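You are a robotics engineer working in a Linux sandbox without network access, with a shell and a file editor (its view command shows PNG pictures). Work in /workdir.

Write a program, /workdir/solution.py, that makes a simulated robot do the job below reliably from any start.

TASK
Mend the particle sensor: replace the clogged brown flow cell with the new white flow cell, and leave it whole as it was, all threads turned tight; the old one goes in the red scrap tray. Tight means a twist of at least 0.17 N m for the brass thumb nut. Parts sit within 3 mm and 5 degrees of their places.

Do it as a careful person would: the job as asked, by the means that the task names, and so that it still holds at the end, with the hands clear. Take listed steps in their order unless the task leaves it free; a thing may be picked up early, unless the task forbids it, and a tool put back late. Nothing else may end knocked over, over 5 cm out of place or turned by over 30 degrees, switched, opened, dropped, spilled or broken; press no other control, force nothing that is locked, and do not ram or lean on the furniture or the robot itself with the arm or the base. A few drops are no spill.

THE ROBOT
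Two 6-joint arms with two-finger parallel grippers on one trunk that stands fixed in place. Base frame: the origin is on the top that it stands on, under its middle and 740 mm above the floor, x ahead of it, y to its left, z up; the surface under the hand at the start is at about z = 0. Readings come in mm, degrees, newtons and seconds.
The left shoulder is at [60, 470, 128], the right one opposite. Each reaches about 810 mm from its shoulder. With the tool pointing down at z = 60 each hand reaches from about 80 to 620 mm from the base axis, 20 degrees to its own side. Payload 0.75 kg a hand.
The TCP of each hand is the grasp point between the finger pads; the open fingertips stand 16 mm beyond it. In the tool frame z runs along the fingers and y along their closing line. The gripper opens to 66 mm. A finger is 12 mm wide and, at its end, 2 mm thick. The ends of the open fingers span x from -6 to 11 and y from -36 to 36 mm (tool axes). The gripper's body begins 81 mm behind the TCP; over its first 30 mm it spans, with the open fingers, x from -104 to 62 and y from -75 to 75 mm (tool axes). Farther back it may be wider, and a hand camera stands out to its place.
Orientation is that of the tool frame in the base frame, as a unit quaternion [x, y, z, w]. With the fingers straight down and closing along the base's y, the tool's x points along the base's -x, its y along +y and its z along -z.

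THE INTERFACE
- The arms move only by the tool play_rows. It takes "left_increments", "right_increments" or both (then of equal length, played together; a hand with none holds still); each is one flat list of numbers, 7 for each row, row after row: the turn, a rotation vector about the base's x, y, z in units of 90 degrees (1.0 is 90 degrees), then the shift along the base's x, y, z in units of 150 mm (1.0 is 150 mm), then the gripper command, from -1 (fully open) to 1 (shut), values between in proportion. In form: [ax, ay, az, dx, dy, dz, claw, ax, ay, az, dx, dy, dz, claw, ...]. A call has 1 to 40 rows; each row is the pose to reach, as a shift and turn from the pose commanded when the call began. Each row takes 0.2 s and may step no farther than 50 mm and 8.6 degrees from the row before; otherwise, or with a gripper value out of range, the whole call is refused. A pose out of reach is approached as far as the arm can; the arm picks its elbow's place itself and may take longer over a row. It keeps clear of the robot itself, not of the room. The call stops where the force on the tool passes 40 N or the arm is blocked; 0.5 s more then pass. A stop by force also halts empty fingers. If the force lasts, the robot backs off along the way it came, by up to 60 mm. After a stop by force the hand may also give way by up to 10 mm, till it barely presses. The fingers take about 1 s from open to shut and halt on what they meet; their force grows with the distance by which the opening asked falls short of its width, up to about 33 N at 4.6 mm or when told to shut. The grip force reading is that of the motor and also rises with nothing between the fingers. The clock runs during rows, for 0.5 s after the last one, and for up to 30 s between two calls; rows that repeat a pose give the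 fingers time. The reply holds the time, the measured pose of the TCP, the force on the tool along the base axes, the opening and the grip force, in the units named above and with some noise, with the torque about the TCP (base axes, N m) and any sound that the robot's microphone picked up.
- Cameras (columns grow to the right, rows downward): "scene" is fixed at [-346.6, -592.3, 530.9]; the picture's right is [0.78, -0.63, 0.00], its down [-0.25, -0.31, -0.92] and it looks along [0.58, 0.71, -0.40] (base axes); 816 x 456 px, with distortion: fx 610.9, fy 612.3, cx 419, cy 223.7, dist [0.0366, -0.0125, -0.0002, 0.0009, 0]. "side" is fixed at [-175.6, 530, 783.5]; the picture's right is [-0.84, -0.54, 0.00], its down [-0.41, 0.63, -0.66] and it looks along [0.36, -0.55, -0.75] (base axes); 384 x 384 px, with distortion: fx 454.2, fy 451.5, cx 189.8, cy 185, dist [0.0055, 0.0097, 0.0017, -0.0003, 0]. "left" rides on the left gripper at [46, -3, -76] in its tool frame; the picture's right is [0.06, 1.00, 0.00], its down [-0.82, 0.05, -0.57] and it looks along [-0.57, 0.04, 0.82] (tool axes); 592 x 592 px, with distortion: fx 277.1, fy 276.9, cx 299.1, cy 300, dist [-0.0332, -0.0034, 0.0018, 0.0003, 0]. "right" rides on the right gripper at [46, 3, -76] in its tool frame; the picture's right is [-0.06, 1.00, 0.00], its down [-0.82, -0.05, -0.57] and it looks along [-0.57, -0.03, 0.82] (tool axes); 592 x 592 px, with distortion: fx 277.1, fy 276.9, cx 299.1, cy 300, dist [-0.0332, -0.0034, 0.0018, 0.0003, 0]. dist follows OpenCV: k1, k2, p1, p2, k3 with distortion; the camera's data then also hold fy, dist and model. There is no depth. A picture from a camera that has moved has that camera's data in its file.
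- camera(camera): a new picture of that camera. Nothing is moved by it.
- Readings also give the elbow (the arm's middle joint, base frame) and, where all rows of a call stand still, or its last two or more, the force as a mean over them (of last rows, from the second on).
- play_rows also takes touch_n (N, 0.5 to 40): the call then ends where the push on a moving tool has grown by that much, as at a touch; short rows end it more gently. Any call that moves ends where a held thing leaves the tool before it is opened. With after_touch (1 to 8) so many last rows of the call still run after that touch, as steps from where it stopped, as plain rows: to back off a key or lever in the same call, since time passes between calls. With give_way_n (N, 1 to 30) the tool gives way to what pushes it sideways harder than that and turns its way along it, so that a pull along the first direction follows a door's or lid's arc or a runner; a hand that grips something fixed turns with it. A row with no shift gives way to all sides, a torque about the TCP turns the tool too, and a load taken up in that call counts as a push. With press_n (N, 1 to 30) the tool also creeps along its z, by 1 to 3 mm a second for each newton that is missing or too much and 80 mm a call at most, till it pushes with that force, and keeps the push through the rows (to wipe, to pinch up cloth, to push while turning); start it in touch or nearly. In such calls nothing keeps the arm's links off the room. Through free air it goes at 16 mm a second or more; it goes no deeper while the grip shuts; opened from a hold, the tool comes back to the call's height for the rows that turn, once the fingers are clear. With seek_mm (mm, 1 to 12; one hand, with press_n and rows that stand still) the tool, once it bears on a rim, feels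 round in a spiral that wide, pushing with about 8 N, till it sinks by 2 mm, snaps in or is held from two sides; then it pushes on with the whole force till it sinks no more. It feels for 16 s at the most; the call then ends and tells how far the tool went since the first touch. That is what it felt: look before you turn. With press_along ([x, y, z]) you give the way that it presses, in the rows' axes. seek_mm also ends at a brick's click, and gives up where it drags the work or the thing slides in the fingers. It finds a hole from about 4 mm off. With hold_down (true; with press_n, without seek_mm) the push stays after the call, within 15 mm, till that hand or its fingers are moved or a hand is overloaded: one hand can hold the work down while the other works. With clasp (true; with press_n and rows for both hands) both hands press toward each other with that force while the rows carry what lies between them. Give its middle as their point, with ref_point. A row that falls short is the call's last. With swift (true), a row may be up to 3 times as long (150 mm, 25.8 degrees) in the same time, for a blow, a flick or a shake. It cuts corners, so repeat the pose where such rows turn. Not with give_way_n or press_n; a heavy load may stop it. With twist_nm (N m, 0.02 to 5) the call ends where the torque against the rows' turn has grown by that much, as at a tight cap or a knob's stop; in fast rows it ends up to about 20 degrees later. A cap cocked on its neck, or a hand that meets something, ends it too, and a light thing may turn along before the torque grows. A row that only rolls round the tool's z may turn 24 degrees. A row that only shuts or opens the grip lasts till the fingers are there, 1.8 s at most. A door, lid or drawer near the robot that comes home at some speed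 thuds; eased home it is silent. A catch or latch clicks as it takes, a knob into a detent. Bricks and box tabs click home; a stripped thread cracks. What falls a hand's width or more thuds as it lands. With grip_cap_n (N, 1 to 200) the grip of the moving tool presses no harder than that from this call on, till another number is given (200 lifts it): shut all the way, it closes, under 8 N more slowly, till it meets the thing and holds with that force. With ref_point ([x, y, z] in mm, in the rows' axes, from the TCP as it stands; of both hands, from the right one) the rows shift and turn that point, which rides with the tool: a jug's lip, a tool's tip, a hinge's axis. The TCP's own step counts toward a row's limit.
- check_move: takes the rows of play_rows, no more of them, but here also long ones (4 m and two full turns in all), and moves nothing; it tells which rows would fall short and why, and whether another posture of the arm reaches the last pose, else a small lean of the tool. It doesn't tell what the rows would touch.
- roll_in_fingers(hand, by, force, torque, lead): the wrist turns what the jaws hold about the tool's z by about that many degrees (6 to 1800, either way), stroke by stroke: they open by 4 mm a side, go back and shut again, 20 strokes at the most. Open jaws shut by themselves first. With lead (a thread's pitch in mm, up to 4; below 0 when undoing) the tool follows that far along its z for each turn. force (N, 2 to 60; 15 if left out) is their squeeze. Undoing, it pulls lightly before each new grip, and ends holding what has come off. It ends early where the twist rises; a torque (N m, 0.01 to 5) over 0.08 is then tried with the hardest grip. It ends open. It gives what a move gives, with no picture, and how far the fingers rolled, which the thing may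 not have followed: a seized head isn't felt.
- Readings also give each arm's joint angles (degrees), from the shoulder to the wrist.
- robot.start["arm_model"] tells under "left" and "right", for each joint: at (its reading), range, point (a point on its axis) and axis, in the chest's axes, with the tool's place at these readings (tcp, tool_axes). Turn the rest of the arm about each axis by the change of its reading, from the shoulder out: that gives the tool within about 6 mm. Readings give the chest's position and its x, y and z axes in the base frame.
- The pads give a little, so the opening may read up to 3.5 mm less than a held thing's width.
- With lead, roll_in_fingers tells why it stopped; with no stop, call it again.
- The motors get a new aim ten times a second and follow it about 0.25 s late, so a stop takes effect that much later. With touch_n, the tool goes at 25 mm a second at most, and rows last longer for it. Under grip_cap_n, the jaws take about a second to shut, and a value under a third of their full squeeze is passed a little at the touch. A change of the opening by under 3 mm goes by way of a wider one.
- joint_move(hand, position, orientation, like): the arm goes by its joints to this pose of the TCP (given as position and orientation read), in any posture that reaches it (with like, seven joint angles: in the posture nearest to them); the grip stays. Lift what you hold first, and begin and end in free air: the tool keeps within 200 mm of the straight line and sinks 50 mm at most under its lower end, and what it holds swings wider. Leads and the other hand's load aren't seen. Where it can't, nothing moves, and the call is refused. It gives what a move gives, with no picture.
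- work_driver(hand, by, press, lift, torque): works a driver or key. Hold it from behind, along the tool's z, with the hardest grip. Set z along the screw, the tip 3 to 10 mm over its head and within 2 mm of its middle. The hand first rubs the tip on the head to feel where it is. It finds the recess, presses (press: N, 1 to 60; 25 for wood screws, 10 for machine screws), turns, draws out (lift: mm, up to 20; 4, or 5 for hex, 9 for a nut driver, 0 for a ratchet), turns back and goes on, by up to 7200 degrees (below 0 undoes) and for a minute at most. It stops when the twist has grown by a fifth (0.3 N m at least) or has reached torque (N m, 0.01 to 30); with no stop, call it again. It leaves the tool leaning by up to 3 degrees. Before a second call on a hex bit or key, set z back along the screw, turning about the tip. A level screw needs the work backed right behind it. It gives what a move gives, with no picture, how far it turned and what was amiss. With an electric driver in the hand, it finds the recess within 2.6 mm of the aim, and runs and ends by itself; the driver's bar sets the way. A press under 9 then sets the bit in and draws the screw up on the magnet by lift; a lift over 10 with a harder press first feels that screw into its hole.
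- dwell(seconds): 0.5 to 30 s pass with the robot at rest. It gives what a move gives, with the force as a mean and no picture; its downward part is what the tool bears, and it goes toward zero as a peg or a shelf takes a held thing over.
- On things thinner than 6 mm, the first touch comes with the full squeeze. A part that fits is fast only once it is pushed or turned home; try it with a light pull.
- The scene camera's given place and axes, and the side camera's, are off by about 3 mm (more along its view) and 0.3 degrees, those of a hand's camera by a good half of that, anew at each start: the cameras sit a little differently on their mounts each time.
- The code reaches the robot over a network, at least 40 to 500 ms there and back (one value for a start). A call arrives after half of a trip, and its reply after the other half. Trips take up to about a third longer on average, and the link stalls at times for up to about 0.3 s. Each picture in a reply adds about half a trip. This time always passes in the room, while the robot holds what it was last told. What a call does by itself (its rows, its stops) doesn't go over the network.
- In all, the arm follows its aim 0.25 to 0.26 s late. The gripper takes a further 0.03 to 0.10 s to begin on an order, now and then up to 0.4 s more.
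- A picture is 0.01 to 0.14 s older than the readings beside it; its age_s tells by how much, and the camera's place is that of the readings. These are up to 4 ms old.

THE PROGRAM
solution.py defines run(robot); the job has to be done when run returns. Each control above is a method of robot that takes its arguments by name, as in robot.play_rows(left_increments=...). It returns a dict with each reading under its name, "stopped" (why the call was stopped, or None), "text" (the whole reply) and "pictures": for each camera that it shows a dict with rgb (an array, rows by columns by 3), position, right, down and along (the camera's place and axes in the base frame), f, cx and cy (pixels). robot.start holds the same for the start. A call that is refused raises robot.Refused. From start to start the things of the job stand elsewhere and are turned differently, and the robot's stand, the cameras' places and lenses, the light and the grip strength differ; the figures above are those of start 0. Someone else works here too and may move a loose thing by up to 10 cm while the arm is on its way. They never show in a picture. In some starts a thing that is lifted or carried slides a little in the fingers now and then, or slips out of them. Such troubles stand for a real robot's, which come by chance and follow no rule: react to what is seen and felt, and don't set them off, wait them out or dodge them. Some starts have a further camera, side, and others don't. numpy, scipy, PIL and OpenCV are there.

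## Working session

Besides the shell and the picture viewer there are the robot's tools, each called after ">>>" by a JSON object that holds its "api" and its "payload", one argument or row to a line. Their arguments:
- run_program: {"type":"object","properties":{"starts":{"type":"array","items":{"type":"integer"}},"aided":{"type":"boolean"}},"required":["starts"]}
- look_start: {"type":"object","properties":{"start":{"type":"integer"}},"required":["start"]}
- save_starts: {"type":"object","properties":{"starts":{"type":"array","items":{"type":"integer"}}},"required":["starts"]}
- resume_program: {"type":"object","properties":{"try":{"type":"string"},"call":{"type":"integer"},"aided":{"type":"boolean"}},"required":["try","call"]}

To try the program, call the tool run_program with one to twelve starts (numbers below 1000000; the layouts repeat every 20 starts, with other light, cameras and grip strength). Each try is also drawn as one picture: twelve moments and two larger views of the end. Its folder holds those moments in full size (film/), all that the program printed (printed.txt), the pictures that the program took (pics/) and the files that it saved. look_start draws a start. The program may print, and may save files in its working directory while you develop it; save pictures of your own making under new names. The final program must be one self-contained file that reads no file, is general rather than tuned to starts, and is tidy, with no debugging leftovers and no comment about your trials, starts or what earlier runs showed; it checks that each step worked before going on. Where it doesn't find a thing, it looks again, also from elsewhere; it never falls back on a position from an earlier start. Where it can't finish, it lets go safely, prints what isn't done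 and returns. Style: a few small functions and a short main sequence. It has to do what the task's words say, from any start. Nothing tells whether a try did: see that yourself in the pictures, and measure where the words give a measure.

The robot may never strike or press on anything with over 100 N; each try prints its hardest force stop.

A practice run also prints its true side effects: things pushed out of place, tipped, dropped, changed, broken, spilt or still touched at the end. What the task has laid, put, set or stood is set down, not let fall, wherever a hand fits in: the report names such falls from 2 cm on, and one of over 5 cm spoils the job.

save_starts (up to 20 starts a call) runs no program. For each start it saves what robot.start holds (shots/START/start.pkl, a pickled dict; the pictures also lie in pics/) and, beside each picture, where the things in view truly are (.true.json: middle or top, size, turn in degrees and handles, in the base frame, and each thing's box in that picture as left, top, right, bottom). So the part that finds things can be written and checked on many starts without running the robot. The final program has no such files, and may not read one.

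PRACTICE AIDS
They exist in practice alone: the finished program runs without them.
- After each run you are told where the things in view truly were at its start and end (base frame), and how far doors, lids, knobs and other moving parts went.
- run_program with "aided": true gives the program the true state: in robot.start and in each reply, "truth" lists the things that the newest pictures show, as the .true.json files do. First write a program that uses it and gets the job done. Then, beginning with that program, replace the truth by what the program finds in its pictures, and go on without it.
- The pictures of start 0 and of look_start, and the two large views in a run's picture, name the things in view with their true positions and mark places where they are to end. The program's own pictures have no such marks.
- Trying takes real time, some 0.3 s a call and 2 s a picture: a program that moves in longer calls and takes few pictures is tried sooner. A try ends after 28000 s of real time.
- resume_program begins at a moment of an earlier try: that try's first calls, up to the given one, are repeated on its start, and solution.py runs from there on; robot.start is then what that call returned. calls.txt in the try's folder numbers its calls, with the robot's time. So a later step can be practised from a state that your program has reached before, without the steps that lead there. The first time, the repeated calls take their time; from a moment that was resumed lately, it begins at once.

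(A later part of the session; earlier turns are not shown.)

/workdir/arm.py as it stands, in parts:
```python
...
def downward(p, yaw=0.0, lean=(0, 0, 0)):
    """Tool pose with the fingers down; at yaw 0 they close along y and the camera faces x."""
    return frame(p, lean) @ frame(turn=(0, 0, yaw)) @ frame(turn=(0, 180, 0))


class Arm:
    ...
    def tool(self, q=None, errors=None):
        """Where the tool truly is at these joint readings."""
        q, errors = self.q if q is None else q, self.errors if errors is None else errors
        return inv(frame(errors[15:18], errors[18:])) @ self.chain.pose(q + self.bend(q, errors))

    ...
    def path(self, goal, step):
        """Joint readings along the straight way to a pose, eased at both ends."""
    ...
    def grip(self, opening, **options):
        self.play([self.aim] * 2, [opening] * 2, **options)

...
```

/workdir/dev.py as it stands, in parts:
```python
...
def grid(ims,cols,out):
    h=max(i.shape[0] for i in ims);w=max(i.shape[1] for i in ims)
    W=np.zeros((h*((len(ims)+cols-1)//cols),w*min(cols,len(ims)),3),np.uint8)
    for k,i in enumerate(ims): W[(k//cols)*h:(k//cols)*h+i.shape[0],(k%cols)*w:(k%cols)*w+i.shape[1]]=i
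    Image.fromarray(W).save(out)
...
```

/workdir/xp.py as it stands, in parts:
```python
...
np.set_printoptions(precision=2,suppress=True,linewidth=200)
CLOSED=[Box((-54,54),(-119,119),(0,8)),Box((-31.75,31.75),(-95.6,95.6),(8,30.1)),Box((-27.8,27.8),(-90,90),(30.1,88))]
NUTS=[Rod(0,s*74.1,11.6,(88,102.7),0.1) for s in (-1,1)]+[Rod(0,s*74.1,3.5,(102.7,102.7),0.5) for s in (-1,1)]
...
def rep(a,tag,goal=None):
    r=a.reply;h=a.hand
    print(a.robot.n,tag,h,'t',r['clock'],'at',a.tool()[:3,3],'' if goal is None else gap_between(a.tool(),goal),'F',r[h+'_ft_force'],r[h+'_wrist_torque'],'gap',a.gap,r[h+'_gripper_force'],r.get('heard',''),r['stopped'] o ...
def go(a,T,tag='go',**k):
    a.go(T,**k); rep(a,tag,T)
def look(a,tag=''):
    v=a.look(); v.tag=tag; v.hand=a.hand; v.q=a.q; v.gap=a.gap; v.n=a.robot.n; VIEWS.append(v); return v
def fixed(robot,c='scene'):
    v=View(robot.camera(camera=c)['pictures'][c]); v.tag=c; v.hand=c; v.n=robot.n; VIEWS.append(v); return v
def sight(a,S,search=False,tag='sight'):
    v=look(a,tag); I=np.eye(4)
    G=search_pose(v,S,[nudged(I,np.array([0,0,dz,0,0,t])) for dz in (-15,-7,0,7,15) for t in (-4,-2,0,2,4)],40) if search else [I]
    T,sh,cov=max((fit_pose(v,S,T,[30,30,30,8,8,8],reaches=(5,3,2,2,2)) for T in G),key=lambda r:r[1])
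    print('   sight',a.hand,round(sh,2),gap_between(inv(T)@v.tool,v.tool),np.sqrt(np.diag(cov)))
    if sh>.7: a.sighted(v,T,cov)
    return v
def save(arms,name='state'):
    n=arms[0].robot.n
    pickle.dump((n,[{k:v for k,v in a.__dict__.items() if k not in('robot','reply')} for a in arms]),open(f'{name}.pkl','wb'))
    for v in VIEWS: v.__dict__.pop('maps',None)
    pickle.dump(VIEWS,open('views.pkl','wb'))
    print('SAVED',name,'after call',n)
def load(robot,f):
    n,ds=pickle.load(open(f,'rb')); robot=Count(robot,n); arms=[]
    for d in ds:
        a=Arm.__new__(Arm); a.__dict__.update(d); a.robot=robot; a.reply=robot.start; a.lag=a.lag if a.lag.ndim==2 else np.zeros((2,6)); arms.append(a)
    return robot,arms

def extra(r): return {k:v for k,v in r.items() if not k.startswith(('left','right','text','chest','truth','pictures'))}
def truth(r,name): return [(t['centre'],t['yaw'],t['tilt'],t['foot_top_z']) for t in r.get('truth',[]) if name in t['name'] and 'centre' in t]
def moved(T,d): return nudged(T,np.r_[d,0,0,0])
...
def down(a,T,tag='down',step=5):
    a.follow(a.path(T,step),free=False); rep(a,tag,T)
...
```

View /workdir/v/m.png

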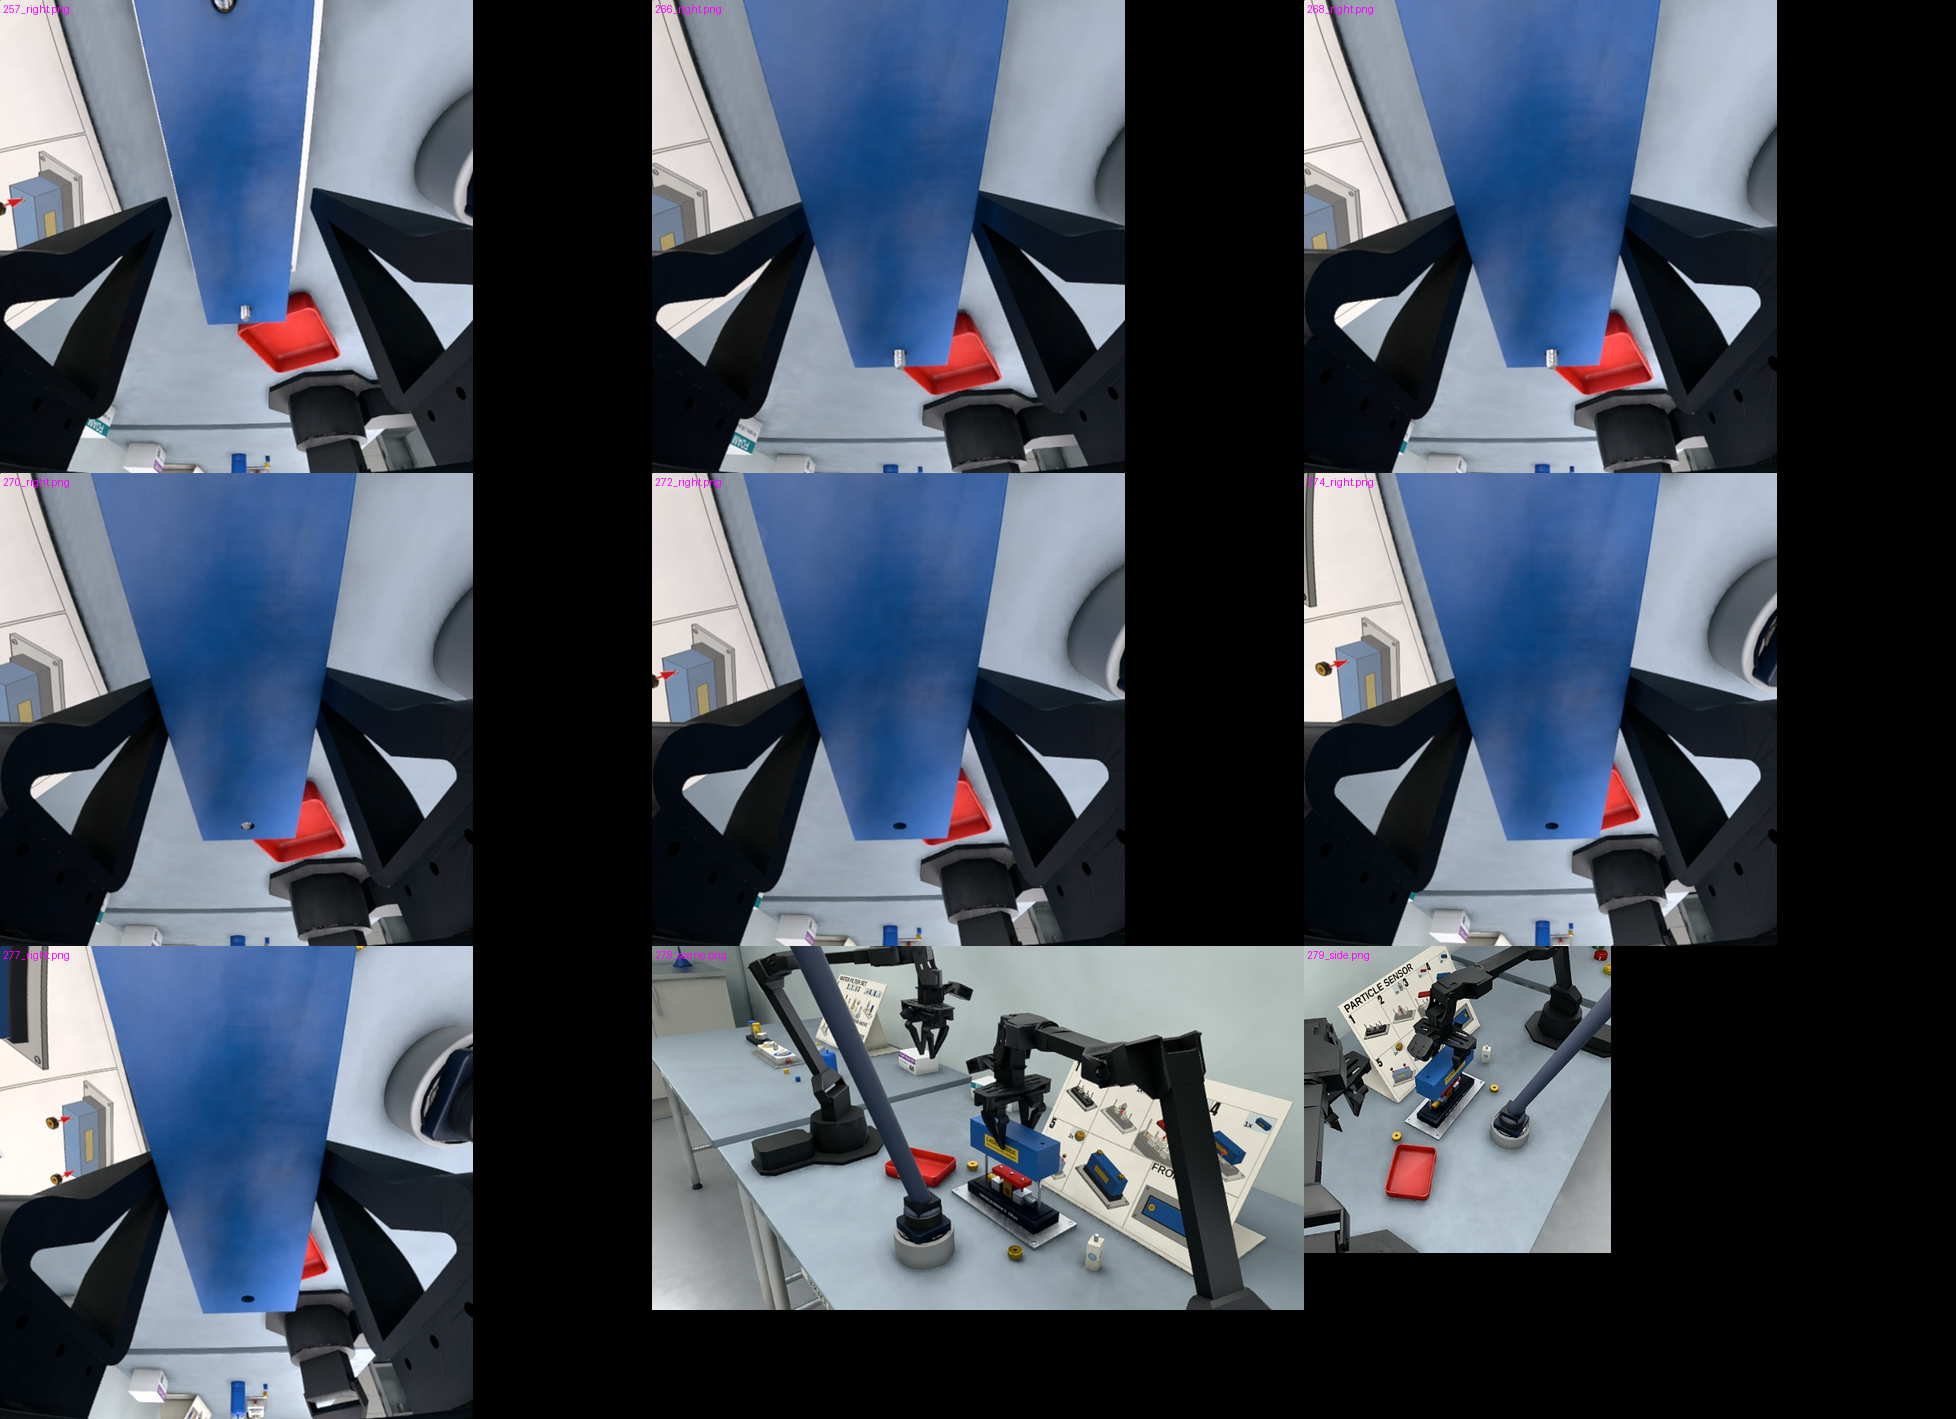

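```bash
cd /workdir; python3 - <<'EOF'
s=open('xp.py').read()
s=s.replace("CLOSED=[","BASE=[Box((-54,54),(-119,119),(0,8)),Box((-31.75,31.75),(-95.6,95.6),(8,30.1))]\nCLOSED=[")
s+='''
def thing(a,name): return [t for t in a.reply['truth'] if name in t['name'] and 'centre' in t][0]
def tour(a,tag):
    for p,y,l in [([0,0,140],0,(0,0,0)),([-25,0,125],0,(0,0,0)),([-45,0,120],0,(0,-15,0)),([-30,-40,130],45,(0,0,0)),([0,-50,130],90,(0,0,0)),([30,-30,130],135,(0,0,0)),([25,0,125],180,(0,0,0)),([0,0,130],90,(0,0,0)),([-30,30,130],-45,(0,0,0))]:
        go(a,downward(p,y,l)); look(a,tag)
'''
open('xp.py','w').write(s)
EOF
cat > solution.py <<'EOF'
import sys; sys.path.insert(0,'/workdir')
from xp import *
def run(robot):
    robot,arms=load(robot,'/workdir/runs/010_start0/state.pkl'); L,R=arms
    go(R,downward([-95,-250,157],90)); go(R,downward([-95,-250,58],90),within=2)
    for z in (50,48,46): down(R,downward([-95,-250,z],90))
    R.grip(66); look(R,'hood parked'); go(R,downward([-95,-250,100],90)); look(R,'hood parked'); go(R,downward([-95,-250,150],90)); look(R,'hood parked')
    go(R,downward([-125,-250,140],0)); look(R,'hood parked')
    tour(R,'with bar'); fixed(robot); print(R.reply['truth'])
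    bar=thing(R,'keeper'); z=bar['foot_top_z'][0]+14
    go(R,downward([0,0,125],90),within=1); R.grip(bar['size'][1]+14); sight(R,BASE)
    go(R,downward([0,0,z],90),within=1,step=10); look(R,'bar open'); R.grip(0); look(R,'bar shut'); rep(R,'shut')
    T=R.tool()
    for h in (6,15,45): go(R,moved(T,[0,0,h]),step=6); look(R,'bar up'); print(truth(R.reply,'keeper'),truth(R.reply,'brown'))
    go(R,downward([55,-230,130],90)); go(R,downward([55,-230,25],90),within=2)
    for h in (17,15,13): down(R,downward([55,-230,h],90))
    R.grip(50); go(R,downward([55,-230,60],90)); look(R,'bar parked'); go(R,downward([55,-230,130],90)); look(R,'bar parked');  R.grip(66)
    tour(R,'with cell'); fixed(robot)
    go(R,downward([0,0,125],90),within=1); R.grip(38); sight(R,BASE)
    go(R,downward([0,0,68],90),within=1,step=10); look(R,'cell open'); R.grip(0); look(R,'cell shut'); rep(R,'shut')
    T=R.tool()
    for h in (6,15,30,50,90): go(R,moved(T,[0,0,h]),step=6); look(R,'cell up'); print(truth(R.reply,'brown'))
    go(R,downward([-70,40,160],90)); go(R,downward([-95,60,60],90),within=2)
    for h in (52,50,48): down(R,downward([-95,60,h],90))
    R.grip(50); go(R,downward([-95,60,90],90)); look(R,'cell parked'); go(R,downward([-95,60,140],90)); look(R,'cell parked');  R.grip(66)
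    tour(R,'empty'); fixed(robot); print(R.reply['truth'])
    save(arms)
EOF
```

```text
(no output)
```

>>> {"api": "resume_program", "payload": {
  "try": "010_start0",
  "call": 236,
  "aided": true
}}

```text
start 0: the program ran to its end; ended at 686 s after 130 calls; force stops 1, the hardest at 53 N; side effects: none; picture: runs/011_start0/film.png
truly, at the start (base frame, mm): white flow cell middle [189.0, -207.0, 31.0], turned 20.0 degrees; blue sensor hood middle [195.0, 0.0, 59.0], turned -90.0 degrees; brass thumb nut middle [195.0, 74.0, 95.0], turned -90.0 degrees; brass thumb nut middle [195.0, -74.0, 95.0], turned -90.0 degrees; scrap top [139.0, 231.0, 4.0], turned -64.0 degrees; sensor leaflet middle [392.0, -135.0, 133.0], turned -92.0 degrees; red scrap tray middle [139.0, 231.0, 14.0], turned -64.0 degrees; sealed swab carton middle [555.0, 450.0, 28.0], turned -85.0 degrees
truly, at the end (base frame, mm): white flow cell middle [181.0, -206.0, 31.0], turned 16.0 degrees; red keeper bar middle [251.0, -230.0, 5.0], turned -91.0 degrees; blue sensor hood middle [101.0, -249.0, 29.0], turned -90.0 degrees; brass thumb nut middle [235.0, 171.0, 8.0], turned -44.0 degrees; brass thumb nut middle [106.0, -110.0, 8.0], turned 177.0 degrees; clogged brown flow cell middle [99.0, 60.0, 31.0], turned -90.0 degrees; scrap top [139.0, 231.0, 4.0], turned -64.0 degrees; red scrap tray middle [139.0, 231.0, 14.0], turned -64.0 degrees; sensor leaflet middle [392.0, -135.0, 133.0], turned -92.0 degrees; sealed swab carton middle [555.0, 450.0, 28.0], turned -85.0 degrees
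1.8 at [-25.33   0.55 125.11] [-0.33  0.55  0.11  0.49  0.36 -0.07] F [0.1, 1.5, 0.6] [0.0, 0.04, 0.01] gap 65.9 0.0  
352 go right t 654.5 at [-45.46   1.07 120.87] [-0.46  1.07  0.87  0.49  0.14 -0.03] F [0.4, 3.6, 1.3] [-0.08, 0.04, -0.06] gap 65.9 0.1  
354 go right t 658.6 at [-31.54 -40.72 129.33] [-1.54 -0.72 -0.67 -0.34  0.16  0.21] F [-0.6, -0.5, -0.7] [0.11, -0.02, 0.01] gap 65.9 0.1  
356 go right t 662.7 at [  0.84 -50.92 130.06] [ 0.84 -0.92  0.06 -0.51 -0.39  0.03] F [-0.6, -1.5, -1.0] [0.13, -0.04, 0.05] gap 65.9 0.0  
358 go right t 666.9 at [ 31.02 -30.69 127.57] [ 1.02 -0.69 -2.43 -0.5  -0.39  0.35] F [-1.0, -1.7, -2.3] [0.15, -0.03, 0.02] gap 65.9 0.1  
360 go right t 671.1 at [ 25.01  -0.9  125.53] [ 0.01 -0.9   0.53  0.15 -0.6  -0.15] F [-1.8, -2.2, -0.4] [0.01, 0.02, -0.01] gap 65.9 0.1  
362 go right t 677.2 at [ -1.4   -0.19 131.13] [-1.4  -0.19  1.13 -0.06  0.26 -0.11] F [0.0, -0.7, -0.8] [-0.04, 0.04, -0.04] gap 65.9 0.0  
364 go right t 685.4 at [-28.4   30.75 127.84] [ 1.6   0.75 -2.16  0.45 -0.2  -0.06] F [1.0, 7.5, 1.1] [-0.11, 0.01, -0.02] gap 65.9 0.0  
[{'name': 'white flow cell', 'centre': [181.0, -206.0, 31.0], 'size': [24.0, 20.0, 62.0], 'yaw': 16.0, 'tilt': 0, 'foot_top_z': [0.0, 62.0]}, {'name': 'red keeper bar', 'centre': [251.0, -230.0, 5.0], 'size': [82.0, 28.0, 10.0], 'yaw': -91.0, 'tilt': 0, 'foot_top_z': [0.0, 10.0]}, {'name': 'blue sensor hood', 'centre': [101.0, -249.0, 29.0], 'size': [180.0, 56.0, 58.0], 'yaw': -90.0, 'tilt': 0, 'foot_top_z': [0.0, 58.0]}, {'name': 'brass thumb nut', 'centre': [235.0, 171.0, 8.0], 'size': [25.0, 25.0, 15.0], 'yaw': -44.0, 'tilt': 0, 'foot_top_z': [0.0, 15.0]}, {'name': 'brass thumb nut', 'centre': [106.0, -110.0, 8.0], 'size': [25.0, 25.0, 15.0], 'yaw': 177.0, 'tilt': 0, 'foot_top_z': [0.0,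 15.0]}, {'name': 'clogged brown flow cell', 'centre': [99.0, 60.0, 31.0], 'size': [24.0, 20.0, 62.0], 'yaw': -90.0, 'tilt': 0, 'foot_top_z': [0.0, 62.0]}, {'name': 'scrap', 'top': [139.0, 231.0, 4.0], 'size': [124.0, 94.0], 'yaw': -64.0}, {'name': 'red scrap tray', 'centre': [139.0, 231.0, 14.0], 'size': [130.0, 100.0, 28.0], 'yaw': -64.0, 'tilt': 0, 'foot_top_z': [0.0, 28.0]}, {'name': 'sensor leaflet', 'centre': [392.0, -135.0, 133.0], 'size': [420.0, 193.0, 265.0], 'yaw': -92.0, 'tilt': 0, 'foot_top_z': [0.0, 265.0]}, {'name': 'sealed swab carton', 'centre': [555.0, 450.0, 28.0], 'size': [170.0, 80.0, 55.0], 'yaw': -85.0, 'tilt': 0, 'foot_top_z': [0.0, 55.0]}]
SAVED state after call 366
```

```bash
cd /workdir; cat runs/011_start0/printed.txt | cut -c1-1500 | grep -v "gap 6[56]"; python3 - <<'EOF'
from dev import *
from xp import *
V=pickle.load(open('runs/011_start0/views.pkl','rb'))
print([(i,v.tag) for i,v in enumerate(V)])
grid([v.rgb[:420] for v in V if v.tag=='with bar'],3,'v/m.png')
grid([v.rgb[:420] for v in V if v.tag=='empty'],3,'v/m2.png')
EOF
```

```text
237 go right t 429.6 at [ -95.64 -250.02  155.93] [-0.64 -0.02 -1.07  0.21 -0.05 -0.08] F [0.5, 1.6, -1.7] [0.11, -0.08, 0.0] gap 55.3 32.5  
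238 go right t 432.4 at [ -94.9  -249.27   58.67] [ 0.1   0.73  0.67  0.01 -0.01  0.  ] F [-0.1, 0.5, -2.2] [0.09, -0.03, 0.02] gap 55.3 32.8  
239 down right t 434.4 at [ -94.86 -249.19   51.71] [ 0.14  0.81  1.71  0.25 -0.13 -0.23] F [0.0, -1.4, 11.6] [-0.17, -0.08, -0.08] gap 55.3 33.2  
240 down right t 436.1 at [ -94.86 -249.19   51.71] [ 0.14  0.81  3.71  0.25 -0.13 -0.23] F [-0.9, -4.8, 22.2] [-0.39, 0.11, -0.04] gap 55.3 32.7  
241 down right t 437.8 at [ -94.83 -248.88   51.65] [ 0.17  1.12  5.65  0.35 -0.14 -0.23] F [-1.2, -9.1, 31.1] [-0.4, 0.11, -0.04] gap 55.3 33.3  
[{'name': 'white flow cell', 'centre': [189.0, -207.0, 31.0], 'size': [24.0, 20.0, 62.0], 'yaw': 20.0, 'tilt': 0, 'foot_top_z': [0.0, 62.0]}, {'name': 'red keeper bar', 'centre': [195.0, 0.0, 73.0], 'size': [82.0, 28.0, 10.0], 'yaw': -90.0, 'tilt': 0, 'foot_top_z': [68.0, 78.0]}, {'name': 'blue sensor hood', 'centre': [101.0, -249.0, 29.0], 'size': [180.0, 56.0, 58.0], 'yaw': -90.0, 'tilt': 0, 'foot_top_z': [0.0, 58.0]}, {'name': 'brass thumb nut', 'centre': [235.0, 171.0, 8.0], 'size': [25.0, 25.0, 15.0], 'yaw': -44.0, 'tilt': 0, 'foot_top_z': [0.0, 15.0]}, {'name': 'brass thumb nut', 'centre': [106.0, -110.0, 8.0], 'size': [25.0, 25.0, 15.0], 'yaw': 177.0, 'tilt': 0, 'foot_top_z': [0.0, 15.0]}, {'name': 'clogged brown flow cell', 'centre': [195.0, 0.0, 49.0], 'size': [24.0, 20.0, 62.0], 'yaw': -90.0, 'tilt': 0, 'foot_top_z': [18.0, 80.0]}, {'name': 'scrap', 'top': [139.0, 231.0, 4.0], 'size': [124.0, 94.0], 'yaw': -64.0}, {'name': 'red scrap tray', 'centre': [139.0, 231.0, 14.0], 'size': [130.0, 100.0, 28.0], 'yaw': -64.0, 'tilt': 0, 'foot_top_z': [0.0, 28.0]}, {'name': 'sensor leaflet', 'centre': [392.0, -135.0, 133.0], 'size': [420.0, 193.0, 265.0], 'yaw': -92.0, 'tilt': 0, 'foot_top_z': [0.0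, 265.0]}, {'name': 'sealed swab carton', 'centre': [555.0, 450.0, 28.0], 'size': [170.0, 80.0, 55.0], 'yaw': -85.0, 'tilt': 0, 'foot_top_z': [0.0, 55.0]}]
   sight right 0.99 [0.62 0.38 0.25 0.03 0.3  0.05] [0.06 0.39 0.2  0.19 0.15 0.05]
273 go right t 507.6 at [-0.03 -0.57 82.49] [-0.03 -0.57  0.49 -0.03 -0.03 -0.34] F [-0.2, 0.6, -0.8] [0.03, 0.05, -0.01] gap 42.1 0.1  
276 shut right t 509.5 at [ 0.16 -1.09 82.16]  F [0.6, 0.4, -0.1] [0.04, 0.07, -0.04] gap 27.0 33.0  
277 go right t 511.8 at [-0.41 -0.22 86.86] [-0.57  0.86 -1.3  -0.09  0.01  0.04] F [0.9, 2.9, -1.3] [-0.03, -0.06, 0.02] gap 27.0 33.2  
[([195.0, 0.0, 78.0], -90.0, 0, [72.0, 83.0])] [([195.0, 0.0, 49.0], -90.0, 0, [18.0, 80.0])]
279 go right t 514.3 at [-0.56 -0.46 98.04] [-0.72  0.63  0.89  0.19  0.05  0.09] F [0.8, 2.6, -0.9] [-0.03, -0.05, 0.0] gap 27.0 33.4  
[([195.0, 0.0, 89.0], -90.0, 0, [84.0, 94.0])] [([195.0, 0.0, 49.0], -90.0, 0, [18.0, 80.0])]
281 go right t 517.9 at [ -0.34  -2.07 127.82] [-0.49 -0.98  0.66  0.12 -0.09  0.2 ] F [-0.4, -0.3, -1.4] [0.02, 0.05, -0.01] gap 27.0 33.1  
[([195.0, -2.0, 119.0], -90.0, 0, [113.0, 124.0])] [([195.0, 0.0, 49.0], -90.0, 0, [18.0, 80.0])]
283 go right t 522.4 at [  53.6  -230.02  128.05] [-1.4  -0.02 -1.95 -0.28  0.16  0.15] F [0.9, 2.4, -0.5] [-0.1, 0.04, 0.02] gap 27.0 32.7  
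284 go right t 525.2 at [  55.09 -230.07   26.31] [ 0.09 -0.07  1.31 -0.09 -0.05 -0.06] F [-0.9, -0.1, -1.5] [0.1, -0.08, -0.05] gap 27.0 33.1  
285 down right t 527.2 at [  55.6  -229.43   19.42] [ 0.6   0.57  2.42 -0.   -0.13 -0.23] F [-1.2, -1.2, 14.4] [-0.15, -0.04, -0.07] gap 27.0 32.8  
286 down right t 528.9 at [  55.6  -229.43   19.29] [ 0.6   0.57  4.29  0.12 -0.31 -0.33] F [-5.6, -5.3, 23.8] [-0.24, -0.1, -0.11] gap 27.0 33.2  
287 down right t 530.6 at [  55.57 -229.5    19.28] [ 0.57  0.5   6.28  0.12 -0.33 -0.31] F [-6.5, -6.0, 26.9] [-0.3, -0.06, -0.12] gap 27.0 32.6  
289 go right t 533.9 at [  55.79 -231.66   59.78] [ 0.79 -1.66 -0.22 -0.35  0.26  0.13] F [-0.2, -0.9, -0.6] [0.07, 0.03, -0.02] gap 50.5 0.2  
291 go right t 536.6 at [  54.37 -230.94  128.24] [-0.63 -0.94 -1.76 -0.19  0.2  -0.16] F [0.2, -1.2, -1.5] [0.1, -0.01, -0.01] gap 50.5 0.0  
   sight right 0.99 [ 0.49  0.57  0.17 -0.07  0.29  0.01] [0.06 0.4  0.2  0.2  0.15 0.05]
322 go right t 606.6 at [ 0.19  0.34 67.95] [ 0.19  0.34 -0.05 -0.24  0.1  -0.08] F [-0.2, -1.6, -1.1] [0.11, -0.02, 0.0] gap 38.1 0.0  
325 shut right t 608.5 at [ 0.01 -0.26 68.03]  F [-0.2, -1.1, 0.0] [0.02, -0.08, 0.03] gap 18.7 33.0  
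326 go right t 610.8 at [-0.21  0.57 76.43] [-0.22  0.83  2.4   0.12  0.08  0.  ] F [-0.3, 1.0, 1.9] [-0.28, 0.0, -0.02] gap 18.7 32.7  
[([195.0, 0.0, 57.0], -90.0, 0, [26.0, 88.0])]
328 go right t 613.0 at [ 0.09  0.43 83.86] [ 0.08  0.69  0.83  0.37 -0.03  0.01] F [0.9, 3.4, 0.5] [-0.1, 0.09, -0.01] gap 18.7 33.7  
[([195.0, 0.0, 65.0], -90.0, 0, [34.0, 96.0])]
330 go right t 615.7 at [-0.36 -1.4  97.  ] [-0.36 -1.14 -1.03 -0.08  0.01  0.07] F [-1.1, -3.4, -2.7] [0.12, 0.03, -0.02] gap 18.7 32.8  
[([195.0, -2.0, 78.0], -90.0, 0, [47.0, 109.0])]
332 go right t 618.8 at [  0.31  -0.34 117.95] [ 0.3  -0.08 -0.08  0.01 -0.07  0.17] F [1.2, 1.3, -0.2] [-0.1, -0.03, -0.01] gap 18.7 33.4  
[([195.0, 0.0, 99.0], -90.0, 0, [68.0, 130.0])]
334 go right t 622.9 at [ -0.59  -0.8  157.72] [-0.6  -0.54 -0.31 -0.2   0.16 -0.21] F [-1.6, -1.8, -1.8] [0.09, 0.05, 0.02] gap 18.7 33.0  
[([195.0, -1.0, 139.0], -90.0, 0, [108.0, 170.0])]
336 go right t 625.9 at [-69.89  40.09 158.68] [ 0.11  0.09 -1.32 -0.46  0.1   0.11] F [-0.9, -4.5, -2.7] [0.05, 0.01, -0.01] gap 18.7 32.8  
338 go right t 630.3 at [-94.14  59.48  61.91] [ 0.86 -0.52  1.91  0.3   0.02 -0.13] F [0.1, -2.1, -1.2] [-0.03, -0.01, -0.01] gap 18.7 33.0  
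339 down right t 632.5 at [-95.02  61.42  52.41] [-0.02  1.42  0.41  0.13 -0.    0.02] F [0.4, -0.1, 2.1] [-0.13, -0.02, -0.01] gap 18.7 33.5  
340 down right t 634.0 at [-95.29  60.9   51.18] [-0.29  0.9   1.18  0.12  0.01  0.03] F [0.9, 7.5, -2.5] [0.0, -0.01, -0.02] gap 18.7 32.8  
341 down right t 635.8 at [-95.28  60.9   49.59] [-0.28  0.9   1.59  0.22  0.02  0.02] F [0.0, 0.8, 7.7] [-0.25, 0.0, -0.04] gap 18.7 33.4  
343 go right t 639.4 at [-95.15  60.81  90.15] [-0.15  0.81  0.15  0.26  0.01  0.14] F [0.5, 6.9, 0.7] [-0.13, -0.04, -0.01] gap 49.8 0.0  
345 go right t 641.9 at [-95.62  59.39 140.54] [-0.62 -0.61  0.54 -0.29 -0.02 -0.12] F [-0.3, -2.3, -1.8] [0.04, 0.09, 0.02] gap 49.8 0.0  
[{'name': 'white flow cell', 'centre': [181.0, -206.0, 31.0], 'size': [24.0, 20.0, 62.0], 'yaw': 16.0, 'tilt': 0, 'foot_top_z': [0.0, 62.0]}, {'name': 'red keeper bar', 'centre': [251.0, -230.0, 5.0], 'size': [82.0, 28.0, 10.0], 'yaw': -91.0, 'tilt': 0, 'foot_top_z': [0.0, 10.0]}, {'name': 'blue sensor hood', 'centre': [101.0, -249.0, 29.0], 'size': [180.0, 56.0, 58.0], 'yaw': -90.0, 'tilt': 0, 'foot_top_z': [0.0, 58.0]}, {'name': 'brass thumb nut', 'centre': [235.0, 171.0, 8.0], 'size': [25.0, 25.0, 15.0], 'yaw': -44.0, 'tilt': 0, 'foot_top_z': [0.0, 15.0]}, {'name': 'brass thumb nut', 'centre': [106.0, -110.0, 8.0], 'size': [25.0, 25.0, 15.0], 'yaw': 177.0, 'tilt': 0, 'foot_top_z': [0.0, 15.0]}, {'name': 'clogged brown flow cell', 'centre': [99.0, 60.0, 31.0], 'size': [24.0, 20.0, 62.0], 'yaw': -90.0, 'tilt': 0, 'foot_top_z': [0.0, 62.0]}, {'name': 'scrap', 'top': [139.0, 231.0, 4.0], 'size': [124.0, 94.0], 'yaw': -64.0}, {'name': 'red scrap tray', 'centre': [139.0, 231.0, 14.0], 'size': [130.0, 100.0, 28.0], 'yaw': -64.0, 'tilt': 0, 'foot_top_z': [0.0, 28.0]}, {'name': 'sensor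 leaflet', 'centre': [392.0, -135.0, 133.0], 'size': [420.0, 193.0, 265.0], 'yaw': -92.0, 'tilt': 0, 'foot_top_z': [0.0, 265.0]}, {'name': 'sealed swab carton', 'centre': [555.0, 450.0, 28.0], 'size': [170.0, 80.0, 55.0], 'yaw': -85.0, 'tilt': 0, 'foot_top_z': [0.0, 55.0]}]
SAVED state after call 366
[(0, 'hood parked'), (1, 'hood parked'), (2, 'hood parked'), (3, 'hood parked'), (4, 'with bar'), (5, 'with bar'), (6, 'with bar'), (7, 'with bar'), (8, 'with bar'), (9, 'with bar'), (10, 'with bar'), (11, 'with bar'), (12, 'with bar'), (13, 'scene'), (14, 'sight'), (15, 'bar open'), (16, 'bar shut'), (17, 'bar up'), (18, 'bar up'), (19, 'bar up'), (20, 'bar parked'), (21, 'bar parked'), (22, 'with cell'), (23, 'with cell'), (24, 'with cell'), (25, 'with cell'), (26, 'with cell'), (27, 'with cell'), (28, 'with cell'), (29, 'with cell'), (30, 'with cell'), (31, 'scene'), (32, 'sight'), (33, 'cell open'), (34, 'cell shut'), (35, 'cell up'), (36, 'cell up'), (37, 'cell up'), (38, 'cell up'), (39, 'cell up'), (40, 'cell parked'), (41, 'cell parked'), (42, 'empty'), (43, 'empty'), (44, 'empty'), (45, 'empty'), (46, 'empty'), (47, 'empty'), (48, 'empty'), (49, 'empty'), (50, 'empty'), (51, 'scene')]
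```

View /workdir/v/m.png

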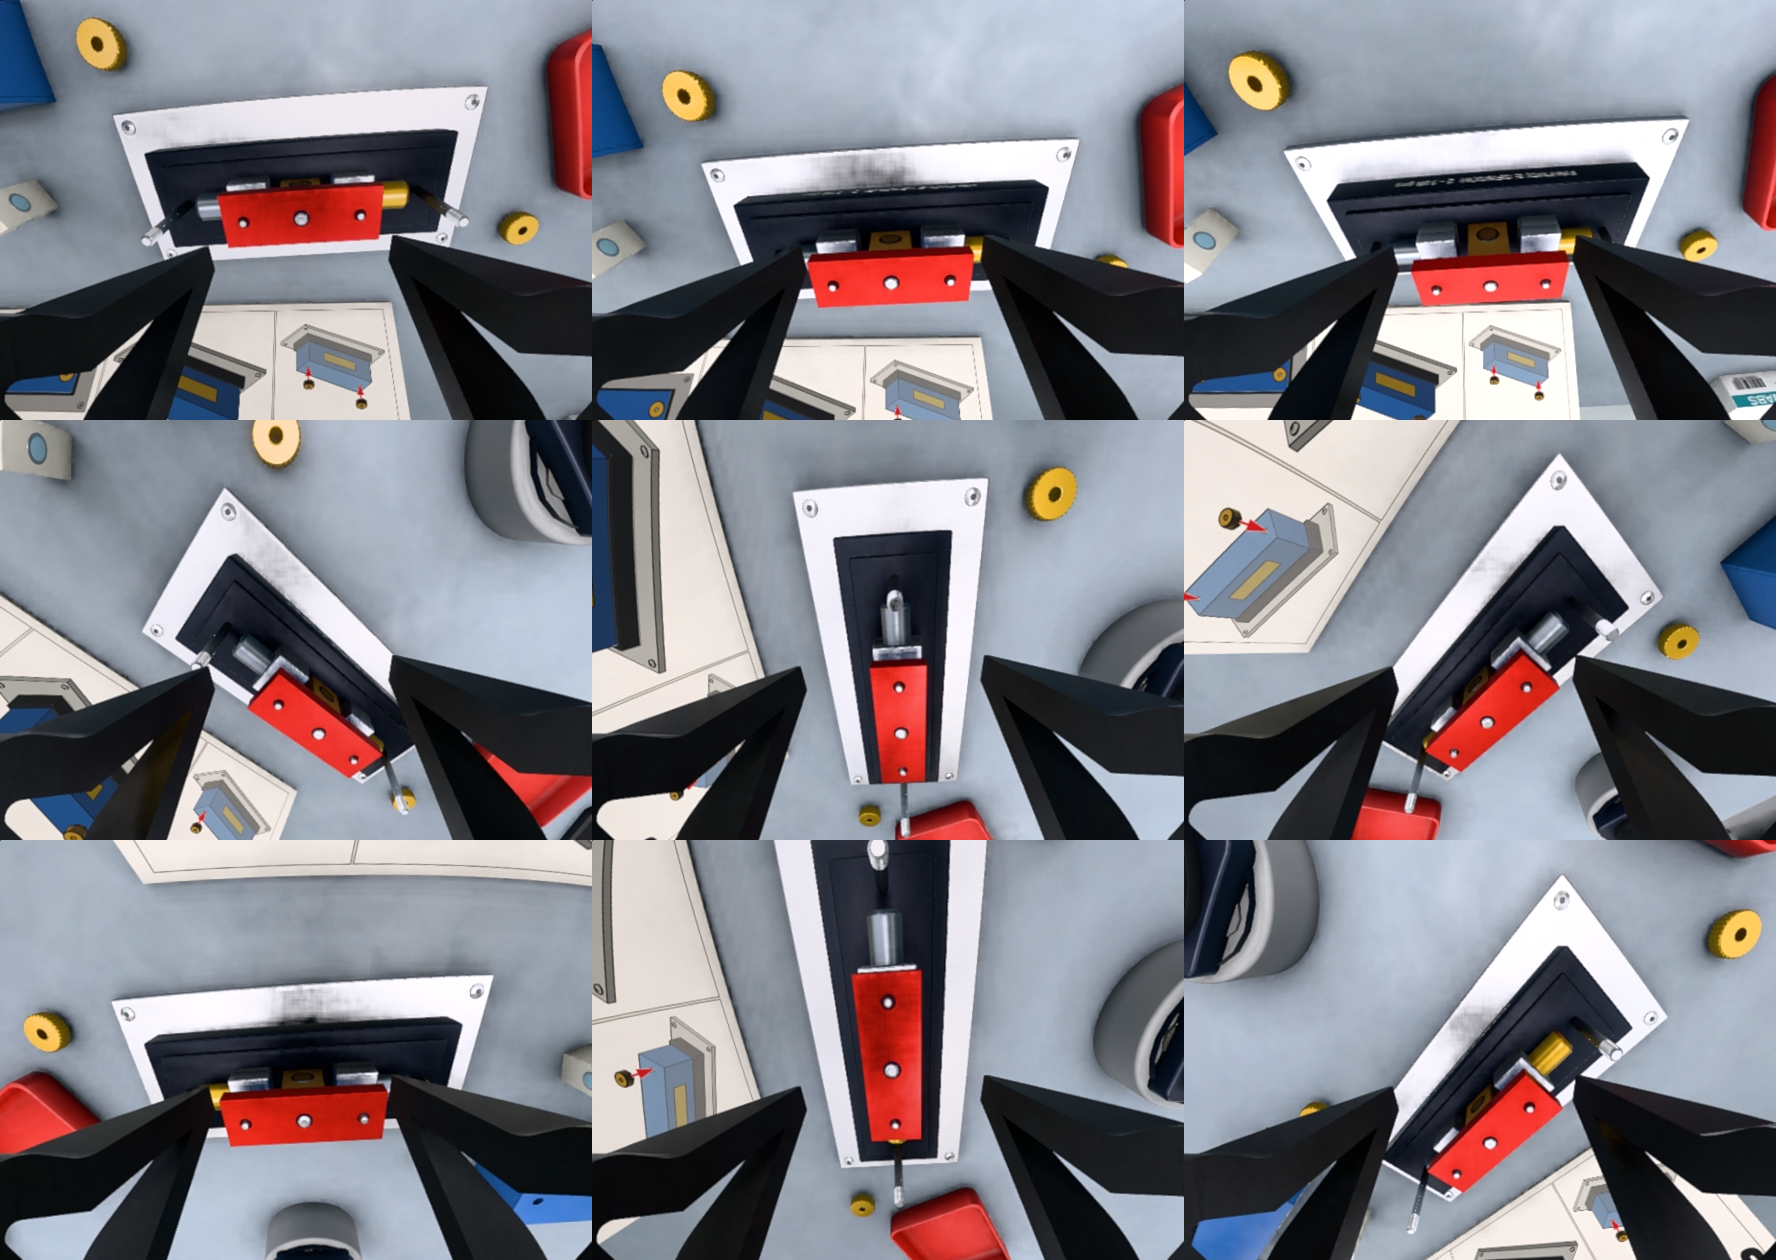

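View /workdir/v/m2.png

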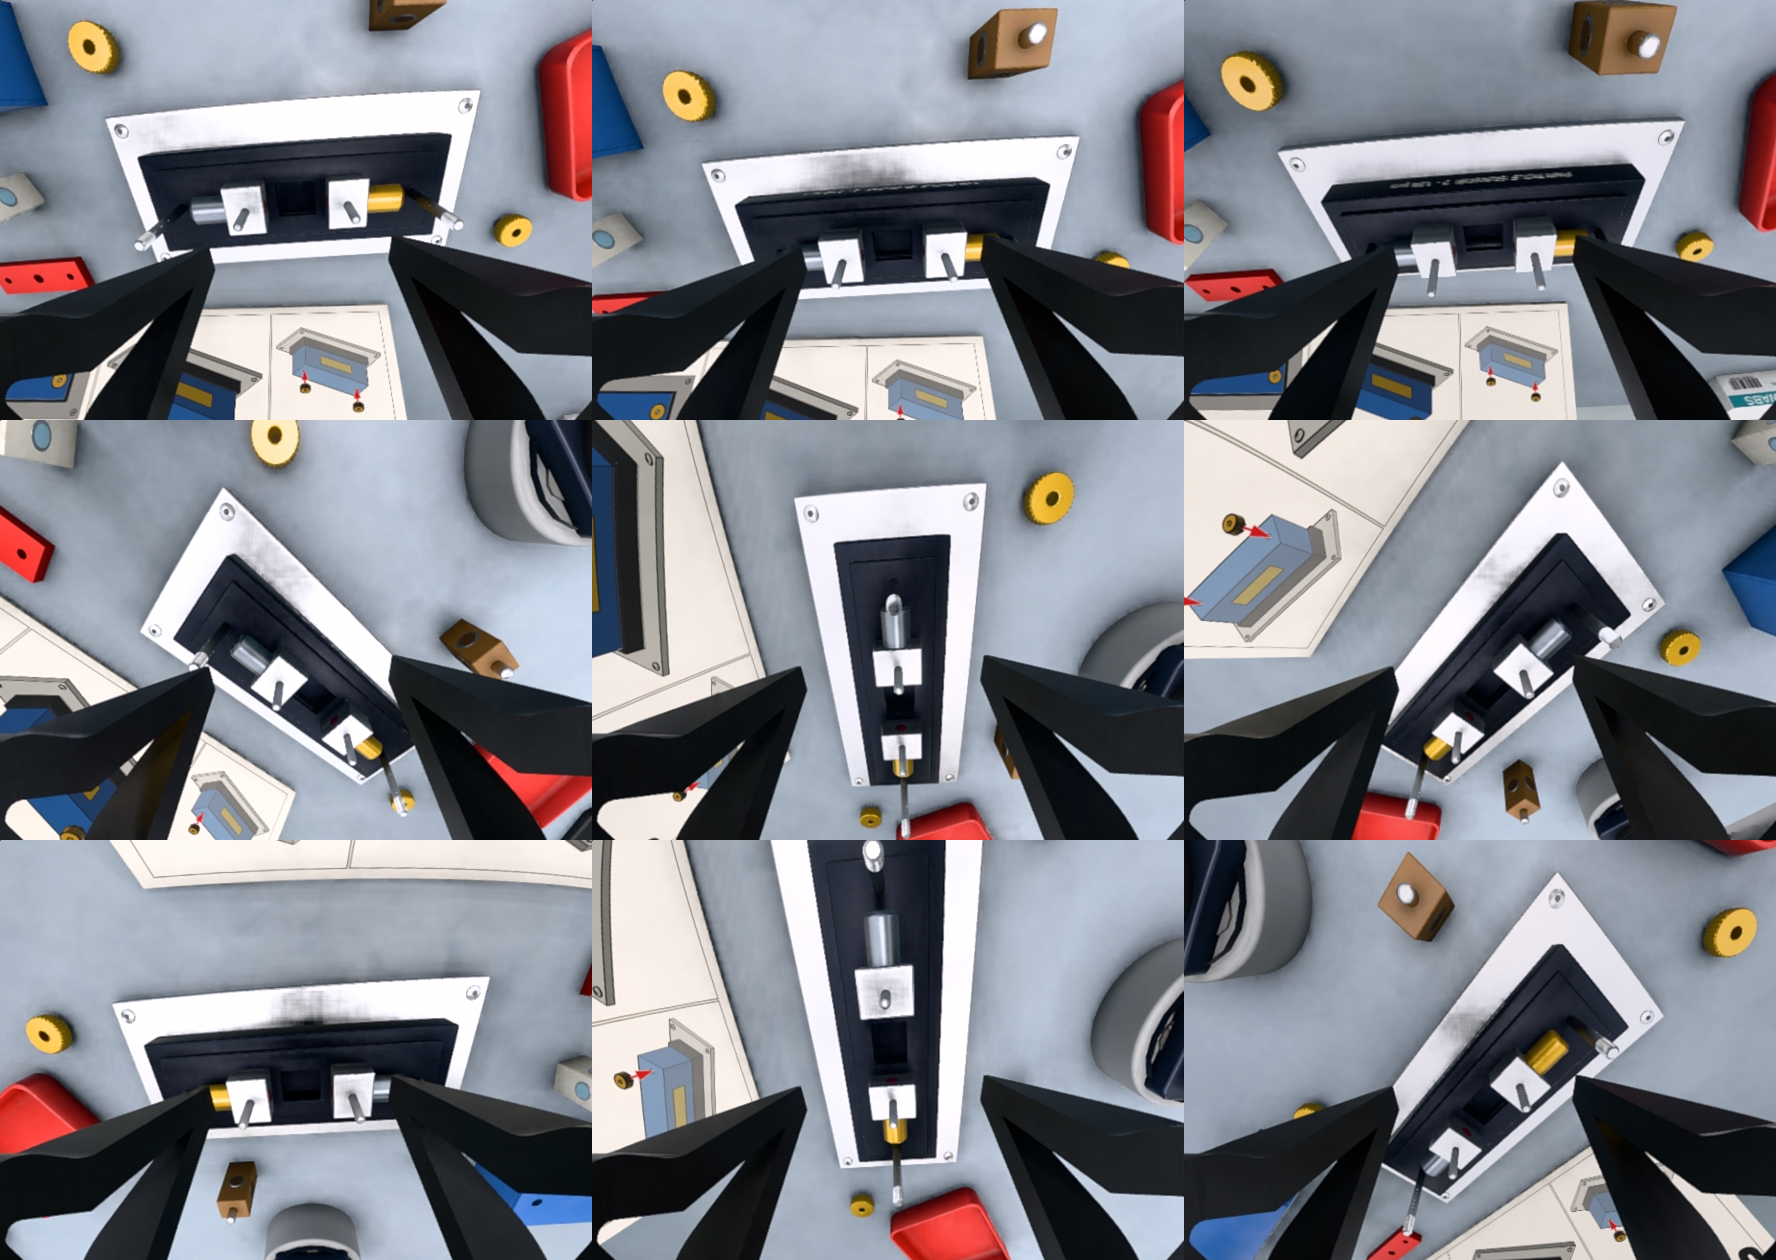

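```bash
cd /workdir; cat runs/011_start0/printed.txt | cut -c1-260 | grep -n -i -B2 -A2 "force\|block\|thud" | head -30; python3 - <<'EOF'
from dev import *
from xp import *
V=pickle.load(open('runs/011_start0/views.pkl','rb'))
grid([V[i].rgb[:440] for i in (0,1,2,3,15,16,19,20,21,33,34,37,38,40,41)],4,'v/m.png')
EOF
```

```text
(no output)
```

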